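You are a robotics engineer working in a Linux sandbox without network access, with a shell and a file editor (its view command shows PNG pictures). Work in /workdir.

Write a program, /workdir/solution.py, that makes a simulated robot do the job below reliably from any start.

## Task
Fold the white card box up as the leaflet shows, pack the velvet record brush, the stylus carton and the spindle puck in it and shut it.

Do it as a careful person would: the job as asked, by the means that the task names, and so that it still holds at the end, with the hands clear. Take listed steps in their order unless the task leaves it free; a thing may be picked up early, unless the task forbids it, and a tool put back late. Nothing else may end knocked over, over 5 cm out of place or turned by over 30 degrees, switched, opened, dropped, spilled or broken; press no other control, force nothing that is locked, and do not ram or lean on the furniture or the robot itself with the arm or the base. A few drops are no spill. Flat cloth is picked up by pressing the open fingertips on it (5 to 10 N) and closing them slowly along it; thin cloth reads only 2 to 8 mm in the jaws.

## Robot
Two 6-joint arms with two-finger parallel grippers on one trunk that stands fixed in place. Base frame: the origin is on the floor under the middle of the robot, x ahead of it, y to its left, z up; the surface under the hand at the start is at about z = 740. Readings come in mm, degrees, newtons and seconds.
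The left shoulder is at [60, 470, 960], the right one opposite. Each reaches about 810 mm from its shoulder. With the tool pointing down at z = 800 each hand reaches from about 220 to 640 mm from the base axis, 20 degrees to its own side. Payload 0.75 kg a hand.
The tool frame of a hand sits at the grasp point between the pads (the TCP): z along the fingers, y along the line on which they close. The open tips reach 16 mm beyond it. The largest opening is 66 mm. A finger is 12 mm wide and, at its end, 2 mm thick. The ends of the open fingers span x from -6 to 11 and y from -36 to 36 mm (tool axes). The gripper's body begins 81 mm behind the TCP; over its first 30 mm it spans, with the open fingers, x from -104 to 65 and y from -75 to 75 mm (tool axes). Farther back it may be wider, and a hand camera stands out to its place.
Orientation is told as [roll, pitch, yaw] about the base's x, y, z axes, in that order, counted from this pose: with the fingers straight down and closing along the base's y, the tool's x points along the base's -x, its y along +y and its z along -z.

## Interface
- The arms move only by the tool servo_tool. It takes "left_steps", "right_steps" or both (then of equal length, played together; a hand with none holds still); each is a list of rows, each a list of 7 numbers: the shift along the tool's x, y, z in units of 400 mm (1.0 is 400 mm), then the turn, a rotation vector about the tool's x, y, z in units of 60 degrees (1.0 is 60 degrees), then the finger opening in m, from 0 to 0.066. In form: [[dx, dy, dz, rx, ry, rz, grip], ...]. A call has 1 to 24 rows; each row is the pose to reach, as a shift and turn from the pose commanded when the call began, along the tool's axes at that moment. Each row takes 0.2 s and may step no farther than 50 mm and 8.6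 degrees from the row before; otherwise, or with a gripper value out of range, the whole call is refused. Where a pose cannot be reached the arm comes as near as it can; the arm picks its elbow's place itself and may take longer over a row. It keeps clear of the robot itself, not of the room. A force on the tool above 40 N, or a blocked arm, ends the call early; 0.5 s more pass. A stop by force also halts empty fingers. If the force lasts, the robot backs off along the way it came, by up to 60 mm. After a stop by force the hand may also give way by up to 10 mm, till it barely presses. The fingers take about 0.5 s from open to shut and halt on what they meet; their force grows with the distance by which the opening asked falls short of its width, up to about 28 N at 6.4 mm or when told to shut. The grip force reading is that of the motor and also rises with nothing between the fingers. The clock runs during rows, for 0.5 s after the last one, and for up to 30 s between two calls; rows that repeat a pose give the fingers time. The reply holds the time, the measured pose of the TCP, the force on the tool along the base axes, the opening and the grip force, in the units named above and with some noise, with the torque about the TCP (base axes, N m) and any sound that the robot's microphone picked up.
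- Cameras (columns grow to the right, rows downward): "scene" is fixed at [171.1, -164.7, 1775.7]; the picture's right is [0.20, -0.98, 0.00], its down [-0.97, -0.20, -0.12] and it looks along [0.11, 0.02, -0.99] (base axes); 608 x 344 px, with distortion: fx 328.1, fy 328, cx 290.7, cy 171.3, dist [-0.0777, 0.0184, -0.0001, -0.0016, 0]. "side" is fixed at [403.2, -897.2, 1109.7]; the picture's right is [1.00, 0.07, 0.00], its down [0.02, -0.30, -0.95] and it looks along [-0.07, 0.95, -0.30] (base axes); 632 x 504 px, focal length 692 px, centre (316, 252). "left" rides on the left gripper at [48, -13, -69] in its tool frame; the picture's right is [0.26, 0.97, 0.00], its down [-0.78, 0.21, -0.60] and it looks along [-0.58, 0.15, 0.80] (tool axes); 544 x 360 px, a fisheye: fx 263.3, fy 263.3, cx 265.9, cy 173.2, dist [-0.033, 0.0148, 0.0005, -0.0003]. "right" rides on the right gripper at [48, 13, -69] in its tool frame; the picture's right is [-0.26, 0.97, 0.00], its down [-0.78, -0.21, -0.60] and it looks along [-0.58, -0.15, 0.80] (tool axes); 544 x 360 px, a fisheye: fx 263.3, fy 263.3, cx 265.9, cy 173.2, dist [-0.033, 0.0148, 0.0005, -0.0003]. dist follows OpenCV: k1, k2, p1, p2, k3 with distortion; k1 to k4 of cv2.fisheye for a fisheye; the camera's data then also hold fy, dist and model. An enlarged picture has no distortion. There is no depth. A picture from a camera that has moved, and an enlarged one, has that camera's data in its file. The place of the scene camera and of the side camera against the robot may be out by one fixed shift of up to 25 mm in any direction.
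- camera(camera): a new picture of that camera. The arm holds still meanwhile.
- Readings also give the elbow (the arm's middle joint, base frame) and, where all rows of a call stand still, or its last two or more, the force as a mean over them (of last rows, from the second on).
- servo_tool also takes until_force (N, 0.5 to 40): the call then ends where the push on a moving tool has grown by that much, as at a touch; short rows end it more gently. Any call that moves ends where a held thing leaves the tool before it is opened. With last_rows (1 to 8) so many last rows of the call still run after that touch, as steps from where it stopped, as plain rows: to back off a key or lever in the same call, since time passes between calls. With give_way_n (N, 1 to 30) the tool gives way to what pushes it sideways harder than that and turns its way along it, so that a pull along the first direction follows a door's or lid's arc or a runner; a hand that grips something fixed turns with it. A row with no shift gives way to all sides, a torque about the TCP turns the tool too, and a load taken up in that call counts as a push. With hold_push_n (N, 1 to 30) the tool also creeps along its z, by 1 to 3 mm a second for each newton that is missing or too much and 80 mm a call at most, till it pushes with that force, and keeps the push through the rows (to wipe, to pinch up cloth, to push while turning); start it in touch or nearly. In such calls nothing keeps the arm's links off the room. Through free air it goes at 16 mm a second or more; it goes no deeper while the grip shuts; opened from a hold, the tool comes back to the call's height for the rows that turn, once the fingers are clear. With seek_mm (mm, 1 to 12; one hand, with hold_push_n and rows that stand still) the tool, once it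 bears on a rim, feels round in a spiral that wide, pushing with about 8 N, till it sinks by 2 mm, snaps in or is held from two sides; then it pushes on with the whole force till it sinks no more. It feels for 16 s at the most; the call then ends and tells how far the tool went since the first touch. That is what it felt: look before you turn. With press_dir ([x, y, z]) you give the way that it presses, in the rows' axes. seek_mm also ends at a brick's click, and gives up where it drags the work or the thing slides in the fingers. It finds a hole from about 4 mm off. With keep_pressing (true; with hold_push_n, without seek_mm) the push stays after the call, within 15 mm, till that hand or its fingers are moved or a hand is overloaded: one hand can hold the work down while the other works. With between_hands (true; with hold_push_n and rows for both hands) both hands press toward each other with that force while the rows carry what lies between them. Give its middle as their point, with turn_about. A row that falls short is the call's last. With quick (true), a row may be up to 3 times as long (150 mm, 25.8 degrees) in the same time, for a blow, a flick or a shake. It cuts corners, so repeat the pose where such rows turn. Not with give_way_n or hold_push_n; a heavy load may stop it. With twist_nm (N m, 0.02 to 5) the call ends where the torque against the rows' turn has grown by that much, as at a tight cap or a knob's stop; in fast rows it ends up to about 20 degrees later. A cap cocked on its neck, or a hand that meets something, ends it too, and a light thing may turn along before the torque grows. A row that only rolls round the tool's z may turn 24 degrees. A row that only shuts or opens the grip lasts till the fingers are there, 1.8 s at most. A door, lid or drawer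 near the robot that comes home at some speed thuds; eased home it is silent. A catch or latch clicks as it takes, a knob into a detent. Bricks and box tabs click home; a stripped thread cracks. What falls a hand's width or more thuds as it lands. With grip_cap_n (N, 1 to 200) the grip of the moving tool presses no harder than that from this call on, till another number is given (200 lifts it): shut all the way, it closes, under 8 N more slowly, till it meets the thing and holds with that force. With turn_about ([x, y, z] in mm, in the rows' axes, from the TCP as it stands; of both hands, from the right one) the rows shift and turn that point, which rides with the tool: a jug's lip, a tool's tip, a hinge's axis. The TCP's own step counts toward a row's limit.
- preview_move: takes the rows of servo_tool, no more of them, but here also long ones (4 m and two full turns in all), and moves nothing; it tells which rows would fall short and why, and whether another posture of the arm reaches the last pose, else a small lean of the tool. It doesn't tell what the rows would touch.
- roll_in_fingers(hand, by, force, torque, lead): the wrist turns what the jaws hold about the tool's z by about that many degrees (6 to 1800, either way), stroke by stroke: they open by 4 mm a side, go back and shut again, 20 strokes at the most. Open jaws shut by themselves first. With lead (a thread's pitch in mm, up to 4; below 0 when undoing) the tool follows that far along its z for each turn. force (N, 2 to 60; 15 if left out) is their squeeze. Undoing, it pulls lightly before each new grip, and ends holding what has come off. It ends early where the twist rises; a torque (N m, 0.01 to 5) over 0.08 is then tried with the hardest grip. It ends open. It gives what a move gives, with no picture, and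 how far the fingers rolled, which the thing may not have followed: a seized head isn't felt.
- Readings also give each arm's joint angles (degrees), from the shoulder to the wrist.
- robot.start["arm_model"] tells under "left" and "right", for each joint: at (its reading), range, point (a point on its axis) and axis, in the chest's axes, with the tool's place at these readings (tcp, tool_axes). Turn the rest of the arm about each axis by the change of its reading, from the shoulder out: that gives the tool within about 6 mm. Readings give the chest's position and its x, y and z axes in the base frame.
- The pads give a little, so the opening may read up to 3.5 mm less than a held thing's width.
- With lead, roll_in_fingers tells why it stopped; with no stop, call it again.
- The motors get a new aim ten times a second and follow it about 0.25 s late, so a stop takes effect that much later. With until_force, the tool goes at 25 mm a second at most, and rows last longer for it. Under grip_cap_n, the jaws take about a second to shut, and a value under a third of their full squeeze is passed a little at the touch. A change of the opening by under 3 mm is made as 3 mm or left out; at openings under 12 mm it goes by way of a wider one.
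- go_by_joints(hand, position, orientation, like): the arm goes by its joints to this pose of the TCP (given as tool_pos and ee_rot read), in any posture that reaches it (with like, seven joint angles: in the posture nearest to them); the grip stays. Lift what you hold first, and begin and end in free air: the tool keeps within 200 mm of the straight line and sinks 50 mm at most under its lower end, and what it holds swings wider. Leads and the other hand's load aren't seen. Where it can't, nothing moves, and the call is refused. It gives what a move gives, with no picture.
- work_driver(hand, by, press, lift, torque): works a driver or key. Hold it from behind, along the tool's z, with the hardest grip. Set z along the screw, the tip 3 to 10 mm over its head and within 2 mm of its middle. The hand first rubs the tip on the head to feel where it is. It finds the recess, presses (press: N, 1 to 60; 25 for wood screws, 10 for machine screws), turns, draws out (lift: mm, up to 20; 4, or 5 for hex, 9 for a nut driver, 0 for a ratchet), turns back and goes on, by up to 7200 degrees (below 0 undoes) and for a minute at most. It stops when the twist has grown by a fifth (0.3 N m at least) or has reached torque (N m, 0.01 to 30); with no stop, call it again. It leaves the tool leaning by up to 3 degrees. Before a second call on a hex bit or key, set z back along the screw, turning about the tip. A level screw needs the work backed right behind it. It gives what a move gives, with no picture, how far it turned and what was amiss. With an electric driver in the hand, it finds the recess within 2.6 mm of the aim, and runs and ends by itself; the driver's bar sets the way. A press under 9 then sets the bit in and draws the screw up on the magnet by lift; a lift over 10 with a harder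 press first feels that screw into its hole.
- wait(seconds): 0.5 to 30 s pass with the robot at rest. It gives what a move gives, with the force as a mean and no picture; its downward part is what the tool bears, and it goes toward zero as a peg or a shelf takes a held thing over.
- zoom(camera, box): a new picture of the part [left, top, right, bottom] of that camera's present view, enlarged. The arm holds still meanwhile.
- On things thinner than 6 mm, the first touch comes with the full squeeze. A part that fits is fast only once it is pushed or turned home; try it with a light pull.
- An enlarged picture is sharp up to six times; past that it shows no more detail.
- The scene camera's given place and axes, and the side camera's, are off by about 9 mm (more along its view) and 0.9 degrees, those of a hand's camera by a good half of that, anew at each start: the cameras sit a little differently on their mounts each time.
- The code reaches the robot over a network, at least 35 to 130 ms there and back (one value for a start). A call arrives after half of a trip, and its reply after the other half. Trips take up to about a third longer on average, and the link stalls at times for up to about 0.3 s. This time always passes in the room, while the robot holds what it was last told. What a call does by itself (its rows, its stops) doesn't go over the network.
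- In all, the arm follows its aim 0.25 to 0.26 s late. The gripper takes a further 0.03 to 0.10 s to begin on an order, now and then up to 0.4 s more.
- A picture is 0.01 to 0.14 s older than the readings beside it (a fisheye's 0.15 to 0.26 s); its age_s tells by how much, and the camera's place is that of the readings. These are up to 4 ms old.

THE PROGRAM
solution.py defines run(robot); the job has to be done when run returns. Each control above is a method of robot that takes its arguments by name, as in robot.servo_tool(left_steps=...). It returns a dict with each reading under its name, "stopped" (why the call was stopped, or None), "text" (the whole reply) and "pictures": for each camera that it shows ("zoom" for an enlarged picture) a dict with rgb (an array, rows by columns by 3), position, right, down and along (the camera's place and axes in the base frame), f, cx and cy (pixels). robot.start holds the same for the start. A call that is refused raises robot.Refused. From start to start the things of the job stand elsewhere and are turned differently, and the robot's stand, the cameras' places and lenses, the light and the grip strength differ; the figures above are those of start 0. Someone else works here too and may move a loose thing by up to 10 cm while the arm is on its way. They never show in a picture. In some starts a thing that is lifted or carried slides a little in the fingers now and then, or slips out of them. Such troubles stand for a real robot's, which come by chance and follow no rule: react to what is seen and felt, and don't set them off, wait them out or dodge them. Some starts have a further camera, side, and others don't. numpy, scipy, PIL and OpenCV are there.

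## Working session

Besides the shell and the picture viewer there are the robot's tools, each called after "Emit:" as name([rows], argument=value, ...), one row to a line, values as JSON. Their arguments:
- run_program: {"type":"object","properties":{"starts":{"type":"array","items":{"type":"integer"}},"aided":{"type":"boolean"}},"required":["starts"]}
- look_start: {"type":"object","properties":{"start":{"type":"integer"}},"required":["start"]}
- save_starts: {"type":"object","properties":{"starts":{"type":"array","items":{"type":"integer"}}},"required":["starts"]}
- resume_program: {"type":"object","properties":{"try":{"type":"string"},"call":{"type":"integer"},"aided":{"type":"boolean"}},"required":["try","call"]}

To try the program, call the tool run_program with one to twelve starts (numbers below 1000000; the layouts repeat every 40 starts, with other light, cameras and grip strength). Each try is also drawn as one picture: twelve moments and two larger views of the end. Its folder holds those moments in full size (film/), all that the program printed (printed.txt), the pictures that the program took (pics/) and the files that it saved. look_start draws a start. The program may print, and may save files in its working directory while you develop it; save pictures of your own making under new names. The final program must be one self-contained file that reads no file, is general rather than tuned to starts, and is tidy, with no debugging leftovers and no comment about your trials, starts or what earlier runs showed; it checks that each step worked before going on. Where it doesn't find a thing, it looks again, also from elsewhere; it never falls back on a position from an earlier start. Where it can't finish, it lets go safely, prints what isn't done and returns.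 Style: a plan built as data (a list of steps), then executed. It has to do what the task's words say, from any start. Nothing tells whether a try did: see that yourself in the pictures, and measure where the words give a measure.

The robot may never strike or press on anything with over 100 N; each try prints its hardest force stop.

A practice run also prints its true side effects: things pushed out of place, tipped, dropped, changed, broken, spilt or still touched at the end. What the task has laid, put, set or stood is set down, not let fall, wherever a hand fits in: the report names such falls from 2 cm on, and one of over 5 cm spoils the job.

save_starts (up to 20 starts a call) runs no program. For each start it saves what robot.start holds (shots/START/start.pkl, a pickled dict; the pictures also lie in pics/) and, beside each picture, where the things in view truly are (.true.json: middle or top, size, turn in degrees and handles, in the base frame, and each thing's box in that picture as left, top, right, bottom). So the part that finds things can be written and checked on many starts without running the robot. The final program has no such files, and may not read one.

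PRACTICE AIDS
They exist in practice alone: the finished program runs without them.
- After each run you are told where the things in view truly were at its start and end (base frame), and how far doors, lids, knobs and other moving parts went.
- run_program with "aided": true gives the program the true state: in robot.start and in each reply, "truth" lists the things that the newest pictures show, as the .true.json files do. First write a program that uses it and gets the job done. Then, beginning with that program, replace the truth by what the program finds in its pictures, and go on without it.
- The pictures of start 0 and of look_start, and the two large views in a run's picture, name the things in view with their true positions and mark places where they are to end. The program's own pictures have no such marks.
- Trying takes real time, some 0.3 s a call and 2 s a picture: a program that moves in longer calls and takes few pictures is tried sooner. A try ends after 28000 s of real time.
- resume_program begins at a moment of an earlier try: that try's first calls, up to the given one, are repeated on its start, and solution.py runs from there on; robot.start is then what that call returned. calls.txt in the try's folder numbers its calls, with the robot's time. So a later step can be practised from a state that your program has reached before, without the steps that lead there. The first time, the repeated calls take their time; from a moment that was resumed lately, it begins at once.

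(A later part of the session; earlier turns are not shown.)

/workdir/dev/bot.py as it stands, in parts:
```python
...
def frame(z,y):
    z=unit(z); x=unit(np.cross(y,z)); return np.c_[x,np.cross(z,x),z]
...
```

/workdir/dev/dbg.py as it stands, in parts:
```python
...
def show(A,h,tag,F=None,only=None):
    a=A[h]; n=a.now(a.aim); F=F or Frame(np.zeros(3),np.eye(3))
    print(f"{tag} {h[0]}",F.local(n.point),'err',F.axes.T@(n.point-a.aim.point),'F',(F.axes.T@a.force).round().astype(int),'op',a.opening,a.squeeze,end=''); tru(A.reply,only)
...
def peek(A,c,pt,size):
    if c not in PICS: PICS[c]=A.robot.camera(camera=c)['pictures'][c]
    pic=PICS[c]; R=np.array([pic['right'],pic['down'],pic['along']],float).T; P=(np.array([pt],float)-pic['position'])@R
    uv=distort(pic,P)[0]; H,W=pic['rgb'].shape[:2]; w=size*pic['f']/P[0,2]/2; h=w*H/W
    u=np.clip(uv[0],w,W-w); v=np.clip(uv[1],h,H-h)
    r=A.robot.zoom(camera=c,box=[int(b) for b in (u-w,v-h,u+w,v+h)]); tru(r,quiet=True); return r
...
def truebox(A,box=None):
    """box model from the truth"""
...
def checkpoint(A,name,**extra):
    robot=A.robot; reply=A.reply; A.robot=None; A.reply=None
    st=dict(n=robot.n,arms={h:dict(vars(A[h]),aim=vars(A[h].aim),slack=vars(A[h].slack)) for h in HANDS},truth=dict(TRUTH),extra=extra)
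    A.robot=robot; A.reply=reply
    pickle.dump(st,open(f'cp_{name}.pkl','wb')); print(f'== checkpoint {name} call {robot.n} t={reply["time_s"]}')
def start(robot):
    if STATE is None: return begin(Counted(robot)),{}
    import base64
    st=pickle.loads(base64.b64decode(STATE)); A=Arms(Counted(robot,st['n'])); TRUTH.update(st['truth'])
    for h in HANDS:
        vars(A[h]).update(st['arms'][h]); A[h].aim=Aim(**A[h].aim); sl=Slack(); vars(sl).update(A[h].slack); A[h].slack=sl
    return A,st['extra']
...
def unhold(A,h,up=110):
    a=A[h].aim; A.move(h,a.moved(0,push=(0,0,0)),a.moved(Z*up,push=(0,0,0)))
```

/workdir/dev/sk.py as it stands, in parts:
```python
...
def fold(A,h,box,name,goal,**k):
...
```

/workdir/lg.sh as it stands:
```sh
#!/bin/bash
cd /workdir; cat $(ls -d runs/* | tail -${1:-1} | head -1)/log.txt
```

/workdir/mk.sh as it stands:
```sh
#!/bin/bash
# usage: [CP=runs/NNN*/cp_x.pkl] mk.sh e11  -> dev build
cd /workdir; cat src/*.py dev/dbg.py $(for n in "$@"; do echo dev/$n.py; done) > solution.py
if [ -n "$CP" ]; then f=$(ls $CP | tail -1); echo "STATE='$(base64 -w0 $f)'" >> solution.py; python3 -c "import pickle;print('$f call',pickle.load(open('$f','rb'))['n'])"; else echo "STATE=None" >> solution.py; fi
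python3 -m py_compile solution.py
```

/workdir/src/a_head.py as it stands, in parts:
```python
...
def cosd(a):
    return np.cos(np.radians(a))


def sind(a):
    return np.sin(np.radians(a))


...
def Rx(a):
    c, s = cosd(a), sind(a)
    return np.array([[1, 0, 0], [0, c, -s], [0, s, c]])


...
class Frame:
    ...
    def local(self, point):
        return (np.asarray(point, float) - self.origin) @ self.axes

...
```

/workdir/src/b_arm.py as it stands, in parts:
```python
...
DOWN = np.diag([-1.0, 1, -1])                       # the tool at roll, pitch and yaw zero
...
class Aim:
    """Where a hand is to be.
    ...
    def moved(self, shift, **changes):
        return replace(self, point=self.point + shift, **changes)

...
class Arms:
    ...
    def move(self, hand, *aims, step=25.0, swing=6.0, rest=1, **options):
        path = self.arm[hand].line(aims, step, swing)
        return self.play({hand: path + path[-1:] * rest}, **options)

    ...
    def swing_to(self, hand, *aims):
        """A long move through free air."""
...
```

```bash
cd /workdir && ./lg.sh
```

```text
hold l [396.9  52.6 743.8] err [ 0.3 -0.9  0.8] F [ 2 -3 14] op 0.0 14.1 | box=(402, 14, 741, 8, 0) LBE=86.8
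== checkpoint held call 237 t=569.4
before r [  -0.3 -203.4    5.6] err [-0.3  0.5 -0.4] F [5 0 5] op 0.0 19.1 | box=(402, 15, 741, 8, 0) IW=7.2 WT=0.0 RS=87.8 LS=86.5 FW=0.0 RFE=85.7 LFE=88.2
raised r [  1.7 -62.7  94.6] err [ 1.7 -2.2  1.5] F [-12 -12   0] op 0.0 18.9 | IW=19.0 WT=9.5 FW=90.4 RS=87.4 RFE=90.0 LS=86.5 LFE=90.0
== checkpoint up call 242 t=584.5
open r [  1.6 -62.5  96.1] err [ 1.6 -2.   2.9] F [14 10  1] op 49.8 0.0 | IW=19.3 WT=9.6 FW=90.4 RS=87.4 RFE=90.0 LS=86.5 LFE=90.0
-54,84 r [  2.3 -54.5  89.1] err [ 2.3 -0.5  5.1] F [-10 -11   4] op 49.8 0.0 | IW=26.7 WT=16.2 FW=90.5 RFE=90.1 LFE=90.1 RS=87.4 LS=86.5
-49,74 r [  2.3 -47.5  80.5] err [2.3 1.5 6.5] F [-10  -9   5] op 46.9 0.1 | IW=30.2 WT=28.1 FW=90.5 RFE=90.1 LFE=90.4 RS=87.4 LS=86.5
-46,64 r [  2.4 -43.   70.1] err [2.4 3.  6.1] F [-10  -9   5] op 43.9 0.4 | IW=32.0 WT=41.7 FW=90.5 RFE=90.0 LFE=91.1 RS=87.4 LS=86.7
-46,54 r [  2.3 -41.3  60.8] err [2.3 4.7 6.8] F [-4 -3  6] op 41.2 0.7 | IW=32.1 WT=56.5 FW=89.2 RFE=89.5 LFE=90.6 RS=87.5 LS=86.7
-48,44 r [  1.9 -43.8  56.7] err [ 1.9  4.2 12.7] F [ 5  6 18] op 38.3 0.2 | IW=30.2 WT=66.9 FW=86.1 RFE=89.2 LFE=89.2 RS=87.5 LS=86.7
-52,35 r [  2.2 -43.9  57. ] err [ 2.2  8.1 22. ] F [ 0  4 25] op 34.0 1.2 | IW=25.4 WT=66.7 FW=90.6 RFE=92.3 LFE=93.9 RS=87.6 LS=86.8
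-57,27 r [  2.2 -48.4  57. ] err [ 2.2  8.6 30. ] F [-10  -5  31] op 29.0 4.8 | WT=67.8 IW=24.4 FW=90.6 RFE=92.5 LFE=94.1 RS=87.6 LS=86.9
STOPPED stopped in row 4 (right hand): the force on the tool passed its limit at 47 N (the readings are from after the stop); the commanded pose is now the measured one
```

```bash
cd /workdir && cat >> dev/sk.py <<'EOF'
def roll_over(A,h,box,fw=89):
    B=box.frame; N=['FW','WT','IW','RS','LS','RFE','LFE']; R=B.axes@DOWN
    G=lambda y,z,w,**k: Aim(B(0,y,z),R,w,1,0,**k)
    y,z=B.local(A[h].aim.point)[1:]
    A.move(h,*[G(y,z,w) for w in np.linspace(0,56,10)[1:]]); show(A,h,'open',B,N)
    for y,z,w,s in ((-52,84,56,50),(-46,74,56,65),(-42,64,56,80),(-41,54,56,95),(-42,44,52,110),(-46,35,42,125),(-52,27,33,140),(-59,21,25,152),(-67,18,17,165),(-72,17,12,175)):
        A.move(h,G(y,z,w,push=B.axes@[0,cosd(s)*4*(s<120),-4*sind(s)]),step=4,rest=2); show(A,h,f'{y},{z}',B,N)
    A.move(h,G(-73.5,17,9.6,grip=0),rest=5,grip_cap_n=200); show(A,h,'squeeze',B,N)
    A.move(h,G(-62,17,34),rest=3); show(A,h,'open',B,N)
    A.move(h,A[h].aim.moved(Z*90)); show(A,h,'up',B,N)
EOF
cat > dev/e14.py <<'EOF'
def run(robot):
    A,_=start(robot); box=truebox(A)
    roll_over(A,'right',box); checkpoint(A,'rolled'); A.robot.camera(camera='right'); peek(A,'side',box.frame(0,-40,20),300)
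EOF
CP='runs/041*/cp_up.pkl' ./mk.sh sk e14
```

```text
runs/041_start8/cp_up.pkl call 242
```

Emit:
resume_program(try="041_start8", call=242, aided=true)

```text
start 8: the program ran to its end; ended at 610 s after 18 calls; force stops 0; side effects: care box is still touched; picture: runs/042_start8/film.png
truly, at the start (base frame, mm): white card box middle [343.0, 69.0, 741.0], turned 3.0 degrees; velvet record brush middle [423.0, -366.0, 750.0], turned -64.0 degrees; white card box inside top [342.0, 71.0, 743.0], turned 3.0 degrees; stylus carton middle [437.0, -241.0, 749.0], turned 93.0 degrees; spindle puck middle [465.0, -150.0, 748.0], turned 19.0 degrees; white card box back wall middle [336.0, 177.0, 741.0], turned to -0.0 degrees (shut 90.0, open 0.0); white card box left side middle [230.0, 62.0, 741.0], turned to -0.0 degrees (shut 90.0, open 0.0); white card box right side middle [456.0, 76.0, 741.0], turned to -0.0 degrees (shut 90.0, open 0.0); white card box front wall middle [349.0, -39.0, 741.0], turned to -0.0 degrees (shut 90.0, open 0.0); white card box left back ear middle [223.0, 170.0, 741.0], turned to 0.0 degrees (shut 90.0, open 0.0); white card box right back ear middle [449.0, 183.0, 741.0], turned to 0.0 degrees (shut 90.0, open 0.0); white card box wall top middle [351.0, -69.0, 741.0], turned to -0.0 degrees (shut 90.0, open 0.0); white card box left front ear middle [236.0, -45.0, 741.0], turned to -0.0 degrees (shut 90.0, open 0.0); white card box right front ear middle [462.0, -32.0, 741.0], turned to -0.0 degrees (shut 90.0, open 0.0); white card box inner wall middle [352.0, -98.0, 741.0], turned to -0.0 degrees (shut 90.0, open 0.0); white card box lid middle [330.0, 280.0, 741.0], turned to 0.0 degrees (shut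 90.0, open 0.0)
truly, at the end (base frame, mm): white card box middle [401.0, 15.0, 741.0], turned 8.0 degrees; velvet record brush middle [423.0, -366.0, 750.0], turned -64.0 degrees; white card box inside top [401.0, 17.0, 743.0], turned 8.0 degrees; stylus carton middle [437.0, -241.0, 749.0], turned 93.0 degrees; spindle puck middle [330.0, -302.0, 748.0], turned 15.0 degrees; white card box back wall middle [386.0, 122.0, 741.0], turned to 0.0 degrees (shut 90.0, open 0.0); white card box inner wall middle [414.0, -74.0, 803.0], turned to 42.3 degrees (shut 90.0, open 0.0); white card box right back ear middle [447.0, 101.0, 768.0], turned to 88.2 degrees (shut 90.0, open 0.0); white card box left back ear middle [333.0, 86.0, 768.0], turned to 86.8 degrees (shut 90.0, open 0.0); white card box wall top middle [417.0, -97.0, 786.0], turned to 55.2 degrees (shut 90.0, open 0.0); white card box right side middle [487.0, 27.0, 768.0], turned to 90.1 degrees (shut 90.0, open 0.0); white card box left side middle [316.0, 3.0, 768.0], turned to 89.6 degrees (shut 90.0, open 0.0); white card box front wall middle [415.0, -82.0, 762.0], turned to 51.4 degrees (shut 90.0, open 0.0); white card box right front ear middle [469.0, -56.0, 768.0], turned to 87.4 degrees (shut 90.0, open 0.0); white card box left front ear middle [356.0, -71.0, 768.0], turned to 88.3 degrees (shut 90.0, open 0.0); white card box lid middle [371.0, 224.0, 741.0], turned to -0.0 degrees (shut 90.0, open 0.0)
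truly, parts that move: white card box back wall turns from 90 (shut) to 0 (open) degrees: -0 at the start, -0 to -0 on the way, 0 at the end; white card box left side turns from 90 (shut) to 0 (open) degrees: -0 at the start, -0 to 90.1 on the way, 89.6 at the end; white card box right side turns from 90 (shut) to 0 (open) degrees: -0 at the start, -0 to 90.1 on the way, 90.1 at the end; white card box front wall turns from 90 (shut) to 0 (open) degrees: -0 at the start, -0 to 90.5 on the way, 51.4 at the end; white card box left back ear turns from 90 (shut) to 0 (open) degrees: 0 at the start, 0 to 86.8 on the way, 86.8 at the end; white card box right back ear turns from 90 (shut) to 0 (open) degrees: 0 at the start, 0 to 88.2 on the way, 88.2 at the end; white card box wall top turns from 90 (shut) to 0 (open) degrees: -0 at the start, -0 to 97.2 on the way, 55.2 at the end; white card box left front ear turns from 90 (shut) to 0 (open) degrees: -0 at the start, -0 to 91.4 on the way, 88.3 at the end
```

```bash
cd /workdir && ./lg.sh
```

```text
open r [  1.3 -63.1  96.4] err [ 1.3 -1.9  3.3] F [13 10  0] op 55.8 0.0 | IW=19.2 WT=9.5 FW=90.4 RS=87.4 RFE=90.0 LS=86.5 LFE=90.0
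-52,84 r [  1.2 -50.9  86.3] err [1.2 1.1 2.3] F [ -8 -10   4] op 55.8 0.0 | IW=27.9 WT=21.7 FW=90.5 RFE=90.1 LFE=90.1 RS=87.4 LS=86.5
-46,74 r [  1.  -44.   76.9] err [1.  2.  2.9] F [-7 -9  5] op 56.1 0.1 | IW=30.4 WT=34.4 FW=90.5 RFE=90.1 LFE=90.7 RS=87.4 LS=86.5
-42,64 r [  0.6 -40.1  65.8] err [0.6 1.9 1.8] F [-7 -8  5] op 56.4 0.6 | IW=30.8 WT=49.6 FW=90.3 RFE=89.9 LFE=91.4 RS=87.5 LS=86.6
-41,54 r [  0.7 -40.   54.6] err [0.7 1.  0.6] F [4 3 7] op 56.4 0.6 | WT=66.2 IW=30.8 FW=88.8 RFE=89.5 LFE=91.0 RS=87.9 LS=86.8
-42,44 r [  0.7 -43.4  42.5] err [ 0.7 -1.4 -1.5] F [2 2 6] op 53.5 0.0 | WT=85.0 IW=30.8 FW=86.8 RFE=89.3 LFE=89.3 RS=88.4 LS=88.4
-46,35 r [ -0.7 -47.   33.6] err [-0.7 -1.  -1.4] F [-9 -9  6] op 41.6 0.1 | WT=96.5 IW=32.7 FW=88.1 RFE=89.8 LFE=89.9 RS=90.0 LS=90.0
-52,27 r [ -1.8 -53.2  25. ] err [-1.8 -1.2 -2. ] F [-8 -6  6] op 33.3 1.0 | IW=49.1 WT=97.1 FW=88.9 LFE=89.6 RFE=89.6 RS=90.1 LS=90.1
-59,21 r [ -1.  -58.   21.2] err [-1.   1.   0.2] F [3 5 6] op 24.4 2.0 | IW=58.7 FW=88.9 WT=97.2 RFE=89.6 LFE=89.6 RS=90.1 LS=90.1
-67,18 r [ -1.3 -61.9  21. ] err [-1.3  5.1  3. ] F [13 14 -3] op 20.1 14.9 | IW=68.4 FW=88.9 WT=92.9 RFE=89.6 LFE=89.6 RS=90.1 LS=90.0
-72,17 r [ -1.5 -63.5  20.9] err [-1.5  8.5  3.9] F [13 15 -4] op 18.5 20.7 | IW=76.7 FW=88.8 WT=87.3 RFE=89.5 LFE=89.5 RS=90.1 LS=90.0
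squeeze r [ -1.6 -63.8  21. ] err [-1.6  9.7  4. ] F [ 8 10 -6] op 18.2 19.7 | box=(401, 15, 742, 8, 0) IW=77.8 FW=88.8 WT=86.5 RFE=89.5 LFE=89.5 RS=90.1 LS=90.0
open r [ -1.3 -56.5  20.8] err [-1.3  5.5  3.8] F [ 9 11 -5] op 35.0 2.1 | box=(401, 15, 741, 8, 0) FW=88.2 IW=70.7 WT=83.9 RFE=89.5 LFE=89.5 RS=90.1 LS=90.0
up r [  0.  -62.  109.1] err [ 0.  -0.   2.1] F [-1 -1 -5] op 34.3 0.0 | IW=42.3 WT=55.2 RS=90.1 LS=89.6 FW=51.4 RFE=87.4 LFE=88.3
== checkpoint rolled call 257 t=609.5
```

```bash
cd /workdir && cat >> dev/sk.py <<'EOF'
def roll_over(A,h,box,fw=89):
    B=box.frame; N=['FW','WT','IW']; R=B.axes@DOWN
    G=lambda y,z,w,lean=0,f=1,**k: Aim(B(0,y,z),B.axes@Rx(lean)@DOWN,w,f,0,**k)
    y,z=B.local(A[h].aim.point)[1:]
    A.move(h,*[G(y,z,w) for w in np.linspace(0,56,10)[1:]]); show(A,h,'open',B,N)
    A.move(h,*[G(y,z,w,push=B.axes@[0,cosd(s)*3*(s<120),-3*sind(s)]) for y,z,w,s in ((-52,84,56,50),(-46,74,56,65),(-42,64,56,80),(-41,54,56,95),(-42,44,52,110),(-46,33,42,125),(-51,24,34,140))],step=4); show(A,h,'down',B,N)
    A.move(h,G(-56,17,28,-2),G(-62,14,21,-6),step=4); show(A,h,'down',B,N); checkpoint(A,'down')
    A.move(h,G(-83.3,15,17,-6,-1,grip=0),rest=3,grip_cap_n=200); show(A,h,'squeeze',B,N)
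    for k in range(3):
        for lean in (6,-6):
            A.move(h,G(-83.3,15,A[h].opening,lean,-1,grip=0),swing=3,rest=2); show(A,h,f'rock {lean}',B,N)
    A.move(h,G(-90,15,30,0,-1),rest=3); show(A,h,'open',B,N)
    A.move(h,A[h].aim.moved(Z*90)); show(A,h,'up',B,N)
EOF
CP='runs/041*/cp_up.pkl' ./mk.sh sk e14
```

```text
runs/041_start8/cp_up.pkl call 242
```

Emit:
resume_program(try="041_start8", call=242, aided=true)

```text
start 8: the program ran to its end; ended at 609 s after 16 calls; force stops 0; side effects: care box is still touched; picture: runs/043_start8/film.png
truly, at the start (base frame, mm): white card box middle [343.0, 69.0, 741.0], turned 3.0 degrees; velvet record brush middle [423.0, -366.0, 750.0], turned -64.0 degrees; white card box inside top [342.0, 71.0, 743.0], turned 3.0 degrees; stylus carton middle [437.0, -241.0, 749.0], turned 93.0 degrees; spindle puck middle [465.0, -150.0, 748.0], turned 19.0 degrees; white card box back wall middle [336.0, 177.0, 741.0], turned to -0.0 degrees (shut 90.0, open 0.0); white card box left side middle [230.0, 62.0, 741.0], turned to -0.0 degrees (shut 90.0, open 0.0); white card box right side middle [456.0, 76.0, 741.0], turned to -0.0 degrees (shut 90.0, open 0.0); white card box front wall middle [349.0, -39.0, 741.0], turned to -0.0 degrees (shut 90.0, open 0.0); white card box left back ear middle [223.0, 170.0, 741.0], turned to 0.0 degrees (shut 90.0, open 0.0); white card box right back ear middle [449.0, 183.0, 741.0], turned to 0.0 degrees (shut 90.0, open 0.0); white card box wall top middle [351.0, -69.0, 741.0], turned to -0.0 degrees (shut 90.0, open 0.0); white card box left front ear middle [236.0, -45.0, 741.0], turned to -0.0 degrees (shut 90.0, open 0.0); white card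 box right front ear middle [462.0, -32.0, 741.0], turned to -0.0 degrees (shut 90.0, open 0.0); white card box inner wall middle [352.0, -98.0, 741.0], turned to -0.0 degrees (shut 90.0, open 0.0); white card box lid middle [330.0, 280.0, 741.0], turned to 0.0 degrees (shut 90.0, open 0.0)
truly, at the end (base frame, mm): white card box middle [401.0, 15.0, 741.0], turned 8.0 degrees; velvet record brush middle [423.0, -366.0, 750.0], turned -64.0 degrees; white card box inside top [401.0, 17.0, 743.0], turned 8.0 degrees; stylus carton middle [437.0, -241.0, 749.0], turned 93.0 degrees; spindle puck middle [330.0, -302.0, 748.0], turned 15.0 degrees; white card box back wall middle [386.0, 122.0, 741.0], turned to 0.0 degrees (shut 90.0, open 0.0); white card box right back ear middle [447.0, 102.0, 768.0], turned to 88.2 degrees (shut 90.0, open 0.0); white card box left back ear middle [333.0, 86.0, 768.0], turned to 86.8 degrees (shut 90.0, open 0.0); white card box wall top middle [412.0, -63.0, 795.0], turned to 80.8 degrees (shut 90.0, open 0.0); white card box inner wall middle [412.0, -59.0, 769.0], turned to 98.3 degrees (shut 90.0, open 0.0); white card box front wall middle [413.0, -66.0, 768.0], turned to 89.5 degrees (shut 90.0, open 0.0); white card box right side middle [487.0, 27.0, 768.0], turned to 90.0 degrees (shut 90.0, open 0.0); white card box left side middle [316.0, 3.0, 768.0], turned to 89.7 degrees (shut 90.0, open 0.0); white card box right front ear middle [469.0, -54.0, 768.0], turned to 89.6 degrees (shut 90.0, open 0.0); white card box left front ear middle [356.0, -71.0, 768.0], turned to 89.6 degrees (shut 90.0, open 0.0); white card box lid middle [372.0, 224.0, 741.0], turned to -0.0 degrees (shut 90.0, open 0.0)
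truly, parts that move: white card box back wall turns from 90 (shut) to 0 (open) degrees: -0 at the start, -0 to -0 on the way, 0 at the end; white card box left side turns from 90 (shut) to 0 (open) degrees: -0 at the start, -0 to 90 on the way, 89.7 at the end; white card box right side turns from 90 (shut) to 0 (open) degrees: -0 at the start, -0 to 90 on the way, 90 at the end; white card box front wall turns from 90 (shut) to 0 (open) degrees: -0 at the start, -0 to 90.5 on the way, 89.5 at the end; white card box left back ear turns from 90 (shut) to 0 (open) degrees: 0 at the start, 0 to 86.8 on the way, 86.8 at the end; white card box right back ear turns from 90 (shut) to 0 (open) degrees: 0 at the start, 0 to 88.2 on the way, 88.2 at the end; white card box wall top turns from 90 (shut) to 0 (open) degrees: -0 at the start, -0 to 97.2 on the way, 80.8 at the end; white card box left front ear turns from 90 (shut) to 0 (open) degrees: -0 at the start, -0 to 90 on the way, 89.6 at the end
```

```bash
cd /workdir && ./lg.sh
```

```text
open r [  1.2 -63.1  96.4] err [ 1.2 -1.9  3.3] F [13 10  0] op 55.8 0.0 | IW=19.2 WT=9.5 FW=90.4
down r [ -1.2 -49.9  26.9] err [-1.2  1.1  2.9] F [2 2 8] op 33.0 2.5 | IW=43.0 WT=97.2 FW=88.5 RS=90.0 LS=90.0
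down r [  0.9 -60.5  21. ] err [0.9 1.5 7. ] F [-16 -15   9] op 22.4 8.1 | IW=62.8 FW=89.0 WT=96.8
== checkpoint down call 246 t=594.1
squeeze r [  0.6 -82.5  23.1] err [0.6 0.8 8.1] F [11  9  0] op 20.5 20.4 | IW=72.5 FW=89.3 WT=89.6 RFE=89.6 LFE=89.6
rock 6 r [  0.5 -80.7  22.5] err [0.5 2.6 7.5] F [5 2 2] op 8.9 24.9 | IW=109.8 FW=90.0 WT=70.2 LS=89.6
!! heard click, click
rock -6 r [  1.2 -81.3  22.8] err [1.2 2.  7.8] F [-14 -14   8] op 8.9 24.9 | box=(402, 16, 741, 8, 0) IW=100.3 FW=90.5 WT=80.1 RFE=90.0 LFE=90.0
rock 6 r [  0.8 -81.1  21. ] err [0.8 2.2 6. ] F [12 11 -2] op 9.2 25.5 | IW=100.3 FW=89.6 WT=80.1 RFE=89.6 LFE=89.6
rock -6 r [  1.2 -81.5  21.6] err [1.2 1.8 6.6] F [-12 -12   7] op 8.9 24.8 | box=(402, 15, 741, 8, 0) IW=99.7 FW=90.4 WT=80.7 RFE=90.0 LFE=90.0
rock 6 r [  0.6 -81.4  19.6] err [0.6 1.9 4.6] F [15 13 -2] op 9.2 25.3 | IW=99.8 FW=89.6 WT=80.6 RFE=89.6 LFE=89.6
rock -6 r [  0.2 -81.8  20.1] err [0.2 1.5 5.1] F [-14 -12   7] op 8.9 24.4 | box=(401, 15, 741, 8, 0) IW=99.3 FW=90.4 WT=81.2 RFE=90.0 LFE=90.0
open r [ -0.1 -90.4  17. ] err [-0.1 -0.4  2. ] F [11 10 -4] op 30.0 0.0 | IW=98.3 FW=89.5 WT=80.8 RFE=89.6 LFE=89.6
up r [  0.2 -89.9 107.1] err [0.2 0.1 2.1] F [-1  1 -6] op 30.0 0.0 | WT=80.8 IW=98.3 FW=89.5
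== checkpoint rolled call 255 t=609.2
```

```bash
cd /workdir
cat > dev/e14.py <<'EOF'
def run(robot):
    A,_=start(robot); box=truebox(A)
    unhold(A,'left'); A.swing_to('right',Aim(box.frame(0,-230,150),DOWN,0))
    fold(A,'left',box,'right wing',165)
    fold(A,'left',box,'left wing',165,flip=-1); checkpoint(A,'wings')
    fold(A,'left',box,'flap',108); truebox(A,box); checkpoint(A,'flap')
EOF
CP='runs/043*/cp_rolled.pkl' ./mk.sh sk e14
```

```text
runs/043_start8/cp_rolled.pkl call 255
```

Emit:
resume_program(try="043_start8", call=255, aided=true)

```text
start 8: the program crashed; ended at 764 s after 80 calls; force stops 0; side effects: care box lid is still touched; care box flap is still touched; picture: runs/044_start8/film.png
truly, at the start (base frame, mm): white card box middle [343.0, 69.0, 741.0], turned 3.0 degrees; velvet record brush middle [423.0, -366.0, 750.0], turned -64.0 degrees; white card box inside top [342.0, 71.0, 743.0], turned 3.0 degrees; stylus carton middle [437.0, -241.0, 749.0], turned 93.0 degrees; spindle puck middle [465.0, -150.0, 748.0], turned 19.0 degrees; white card box back wall middle [336.0, 177.0, 741.0], turned to -0.0 degrees (shut 90.0, open 0.0); white card box left side middle [230.0, 62.0, 741.0], turned to -0.0 degrees (shut 90.0, open 0.0); white card box right side middle [456.0, 76.0, 741.0], turned to -0.0 degrees (shut 90.0, open 0.0); white card box front wall middle [349.0, -39.0, 741.0], turned to -0.0 degrees (shut 90.0, open 0.0); white card box left back ear middle [223.0, 170.0, 741.0], turned to 0.0 degrees (shut 90.0, open 0.0); white card box right back ear middle [449.0, 183.0, 741.0], turned to 0.0 degrees (shut 90.0, open 0.0); white card box wall top middle [351.0, -69.0, 741.0],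 turned to -0.0 degrees (shut 90.0, open 0.0); white card box left front ear middle [236.0, -45.0, 741.0], turned to -0.0 degrees (shut 90.0, open 0.0); white card box right front ear middle [462.0, -32.0, 741.0], turned to -0.0 degrees (shut 90.0, open 0.0); white card box inner wall middle [352.0, -98.0, 741.0], turned to -0.0 degrees (shut 90.0, open 0.0); white card box lid middle [330.0, 280.0, 741.0], turned to 0.0 degrees (shut 90.0, open 0.0)
truly, at the end (base frame, mm): white card box middle [395.0, 4.0, 742.0], turned 5.0 degrees; velvet record brush middle [423.0, -366.0, 750.0], turned -64.0 degrees; white card box inside top [395.0, 6.0, 743.0], turned 5.0 degrees; stylus carton middle [437.0, -241.0, 749.0], turned 93.0 degrees; spindle puck middle [330.0, -302.0, 748.0], turned 15.0 degrees; white card box lid flap middle [374.0, 272.0, 753.0], turned to 149.6 degrees (shut 90.0, open 0.0); white card box lid middle [379.0, 215.0, 741.0], turned to -0.0 degrees (shut 90.0, open 0.0); white card box right lid wing middle [459.0, 225.0, 762.0], turned to 92.0 degrees (shut 90.0, open 0.0); white card box left lid wing middle [296.0, 211.0, 762.0], turned to 87.5 degrees (shut 90.0, open 0.0); white card box back wall middle [387.0, 112.0, 742.0], turned to -0.0 degrees (shut 90.0, open 0.0); white card box right back ear middle [446.0, 88.0, 768.0], turned to 87.9 degrees (shut 90.0, open 0.0); white card box left back ear middle [332.0, 79.0, 768.0], turned to 86.6 degrees (shut 90.0, open 0.0); white card box wall top middle [402.0, -74.0, 795.0], turned to 80.8 degrees (shut 90.0, open 0.0); white card box front wall middle [402.0, -77.0, 768.0], turned to 89.5 degrees (shut 90.0, open 0.0); white card box inner wall middle [401.0, -70.0, 769.0], turned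 to 98.3 degrees (shut 90.0, open 0.0); white card box right front ear middle [459.0, -70.0, 768.0], turned to 89.6 degrees (shut 90.0, open 0.0)
truly, parts that move: white card box back wall turns from 90 (shut) to 0 (open) degrees: -0 at the start, -0.1 to -0 on the way, -0 at the end; white card box left side turns from 90 (shut) to 0 (open) degrees: -0 at the start, -0 to 90 on the way, 89.7 at the end; white card box right side turns from 90 (shut) to 0 (open) degrees: -0 at the start, -0 to 90 on the way, 90 at the end; white card box front wall turns from 90 (shut) to 0 (open) degrees: -0 at the start, -0 to 90.5 on the way, 89.5 at the end; white card box left back ear turns from 90 (shut) to 0 (open) degrees: 0 at the start, 0 to 86.8 on the way, 86.6 at the end; white card box right back ear turns from 90 (shut) to 0 (open) degrees: 0 at the start, 0 to 88.2 on the way, 87.9 at the end; white card box wall top turns from 90 (shut) to 0 (open) degrees: -0 at the start, -0 to 97.2 on the way, 80.8 at the end; white card box left front ear turns from 90 (shut) to 0 (open) degrees: -0 at the start, -0 to 90 on the way, 89.6 at the end
Traceback (most recent call last):
  File "solution.py", line 784, in run
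    fold(A,'left',box,'flap',108); truebox(A,box); checkpoint(A,'flap')
    ~~~~^^^^^^^^^^^^^^^^^^^^^^^^^
  File "solution.py", line 621, in fold
    stroke(A,h,H,name,th0,28 if th0<8 else 45,goal if last else None,**k)
    ~~~~~~^^^^^^^^^^^^^^^^^^^^^^^^^^^^^^^^^^^^^^^^^^^^^^^^^^^^^^^^^^^^^^^
  File "solution.py", line 610, in stroke
    A.move(h,*[G(u,z,roll,x,grip=x-4,push=P) for x in np.linspace(w,w1,int((w-w1)/4)+2)[1:]],grip_cap_n=16,rest=3); show(A,h,f'shut w {w1:.0f}',H,N)
                                                      ~~~~~~~~~~~^^^^^^^^^^^^^^^^^^^^^^
ValueError: Number of samples, -3, must be non-negative.
```

```bash
cd /workdir && ./lg.sh
```

```text
press l [-16.5   0.8   1.8] err [-0.3  0.8  0.3] F [-8  3 21] op 65.7 0.0 | 
closed l [-14.7   0.9   1.8] err [ 1.8  0.1 -0. ] F [ 5 -1 20] op 62.4 9.2 | box=(402, 16, 742, 8, 0) RW=0.3
rolled 42 w 58 l [-13.4   2.5   2.6] err [3.1 1.7 0.2] F [ 6 -3  9] op 50.2 0.1 | box=(400, 15, 742, 8, 0) RW=16.6
let go l [-14.8  -0.1  10.5] err [-0.3 -1.   0.2] F [-9  5  2] op 66.0 0.0 | box=(398, 15, 742, 9, 0) RW=16.6
  box [397.9  14.6] 8.6
press l [-17.7   0.7   1.7] err [1.  0.7 0.2] F [ 3 -3 26] op 66.0 0.0 | box=(398, 14, 742, 9, 0)
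closed l [-18.    0.6   1.9] err [-0.3 -0.1  0.2] F [ 7 -2 20] op 61.4 7.3 | RW=17.2
rolled 79 w 49 l [-16.7   1.5   2.8] err [1.  0.7 0.3] F [ 2  1 26] op 46.9 5.2 | RW=82.1
let go l [-16.2   1.7   9.1] err [-0.5  1.  -1.5] F [-8  6  2] op 66.0 0.1 | box=(398, 15, 742, 9, 0) RW=40.3
  box [398.   14.6] 8.6
press l [-25.5  -0.4   1.7] err [ 1.5 -0.4  0.2] F [ 4 -3 23] op 66.0 0.1 | 
closed l [-25.7  -0.4   1.6] err [-0.2  0.  -0.1] F [ 5 -4 16] op 55.4 3.4 | RW=47.0
rolled 135 w 17 l [-25.2   0.6   2.6] err [0.3 1.  0. ] F [ 3 -2 22] op 10.9 0.0 | RW=155.6
shut w 8 l [-25.2   0.9   2.4] err [ 0.3  1.2 -0.2] F [ 4 -2 20] op 9.2 14.2 | box=(398, 15, 742, 8, 0) RW=159.1
dwell l [-25.2   0.9   2.4] err [ 0.3  1.3 -0.2] F [ 5 -2 21] op 9.2 14.5 | RW=159.2
let go l [-25.2  -0.7  10.3] err [-1.7 -0.3 -0.3] F [-8  6  2] op 66.0 0.1 | box=(397, 15, 742, 9, 0) RW=92.1
  box [397.5  15.3] 8.6
rest l [-34.1  -1.7  94.9] err [-1.1 -1.7 -0.1] F [ 1  0 -5] op 66.0 0.0 | RW=92.1
press l [-15.   -0.1   1.4] err [ 1.2 -0.1 -0.1] F [-4  3 23] op 65.0 0.0 | 
closed l [-12.5  -0.2   0.8] err [ 2.5 -0.  -0.6] F [ 7 -3 18] op 57.1 9.8 | box=(396, 15, 742, 9, 0) LW=1.3
rolled 42 w 57 l [-10.4   0.4   2.4] err [4.5 0.5 0.4] F [ 7 -4 20] op 52.5 6.9 | LW=40.4
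let go l [-13.8   1.3  10.8] err [-0.8  1.4  0.8] F [-5  7 -6] op 66.0 0.0 | box=(397, 15, 742, 8, 0) LW=15.8
  box [397.1  14.5] 8.4
press l [-19.2   0.1   1.1] err [-0.7  0.1 -0.4] F [-1  2 21] op 66.0 0.1 | 
closed l [-18.8  -0.2   1.1] err [ 0.3 -0.4  0. ] F [ 3 -4 16] op 61.4 6.6 | LW=16.3
rolled 79 w 50 l [-16.7   0.5   3.5] err [2.5 0.4 1.6] F [ 8 -6 20] op 47.5 5.8 | LW=78.1
let go l [-16.7   0.9  10.6] err [0.5 0.8 0.7] F [-4  8 -5] op 66.0 0.0 | box=(393, 9, 742, 6, 0) LW=38.5
  box [393.3   8.8] 6.1
press l [-25.8   0.9   1.2] err [ 0.3  0.9 -0.3] F [-1  1 19] op 66.0 0.1 | 
closed l [-25.1   0.7   1.2] err [ 0.7 -0.2 -0. ] F [-1  2 17] op 57.1 3.7 | LW=41.2
rolled 135 w 17 l [-23.8   1.7   3.6] err [2.  0.8 1.5] F [ 6 -3 15] op 10.2 1.1 | LW=151.8
shut w 8 l [-22.5   1.7   4.9] err [3.4 0.8 2.8] F [13 -6 20] op 7.3 17.0 | LW=153.3
dwell l [-22.5   1.8   4.8] err [3.3 0.9 2.8] F [11 -6 19] op 7.3 17.4 | LW=153.3
let go l [-25.    1.6  11.1] err [-1.2  0.6  1. ] F [-6  7 -5] op 66.0 0.0 | box=(392, 7, 742, 5, 0) LW=87.5
  box [392.1   6.5] 4.8
rest l [-32.9  -0.3  94.6] err [ 0.1 -0.3 -0.4] F [ 0  0 -7] op 66.0 0.0 | LW=87.5
== checkpoint wings call 313 t=721.4
press l [-15.8   0.8   2. ] err [1.1 0.8 0.5] F [-1 -2 22] op 65.3 0.1 | 
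closed l [-13.4   0.8   1.6] err [ 2.4  0.1 -0.4] F [ 9  3 25] op 58.1 9.2 | box=(392, 8, 742, 5, 0) FL=0.4
rolled 41 w 57 l [-12.3   1.4   2.4] err [ 3.5  0.6 -0.1] F [ 9  7 24] op 54.1 8.1 | FL=40.9
let go l [-15.8   0.1   9.9] err [-2.1 -0.6 -0.7] F [-4 -6 -5] op 66.0 0.1 | box=(392, 6, 742, 5, 0) FL=15.9
  box [392.3   6.1] 4.6
press l [-18.2   1.1   1.6] err [1.  1.1 0.1] F [-1  0 19] op 66.0 0.2 | box=(392, 6, 742, 4, 0)
closed l [-17.9   0.8   1.4] err [ 0.3 -0.3 -0.2] F [ 5  4 20] op 60.1 6.5 | box=(392, 6, 742, 5, 0) FL=16.1
rolled 79 w 49 l [-17.    1.3   3. ] err [1.2 0.2 0.6] F [ 7  5 20] op 47.5 5.3 | FL=78.8
let go l [-17.7  -0.6  11.6] err [-1.5 -1.7  1.2] F [-5 -7 -5] op 66.0 0.0 | box=(396, 4, 742, 5, 0) FL=38.2
  box [395.6   3.7] 4.5
press l [-27.   -1.3   1.6] err [-0.5 -1.3  0.1] F [-4 -6 20] op 66.0 0.1 | 
closed l [-26.8  -1.2   1.7] err [0.2 0.1 0.1] F [ 2  1 15] op 58.4 3.4 | FL=40.8
rolled 135 w 18 l [-26.   -0.7   2.2] err [ 1.   0.6 -0.2] F [ 6  4 16] op 12.9 0.1 | box=(395, 4, 742, 5, 0) FL=149.6
```

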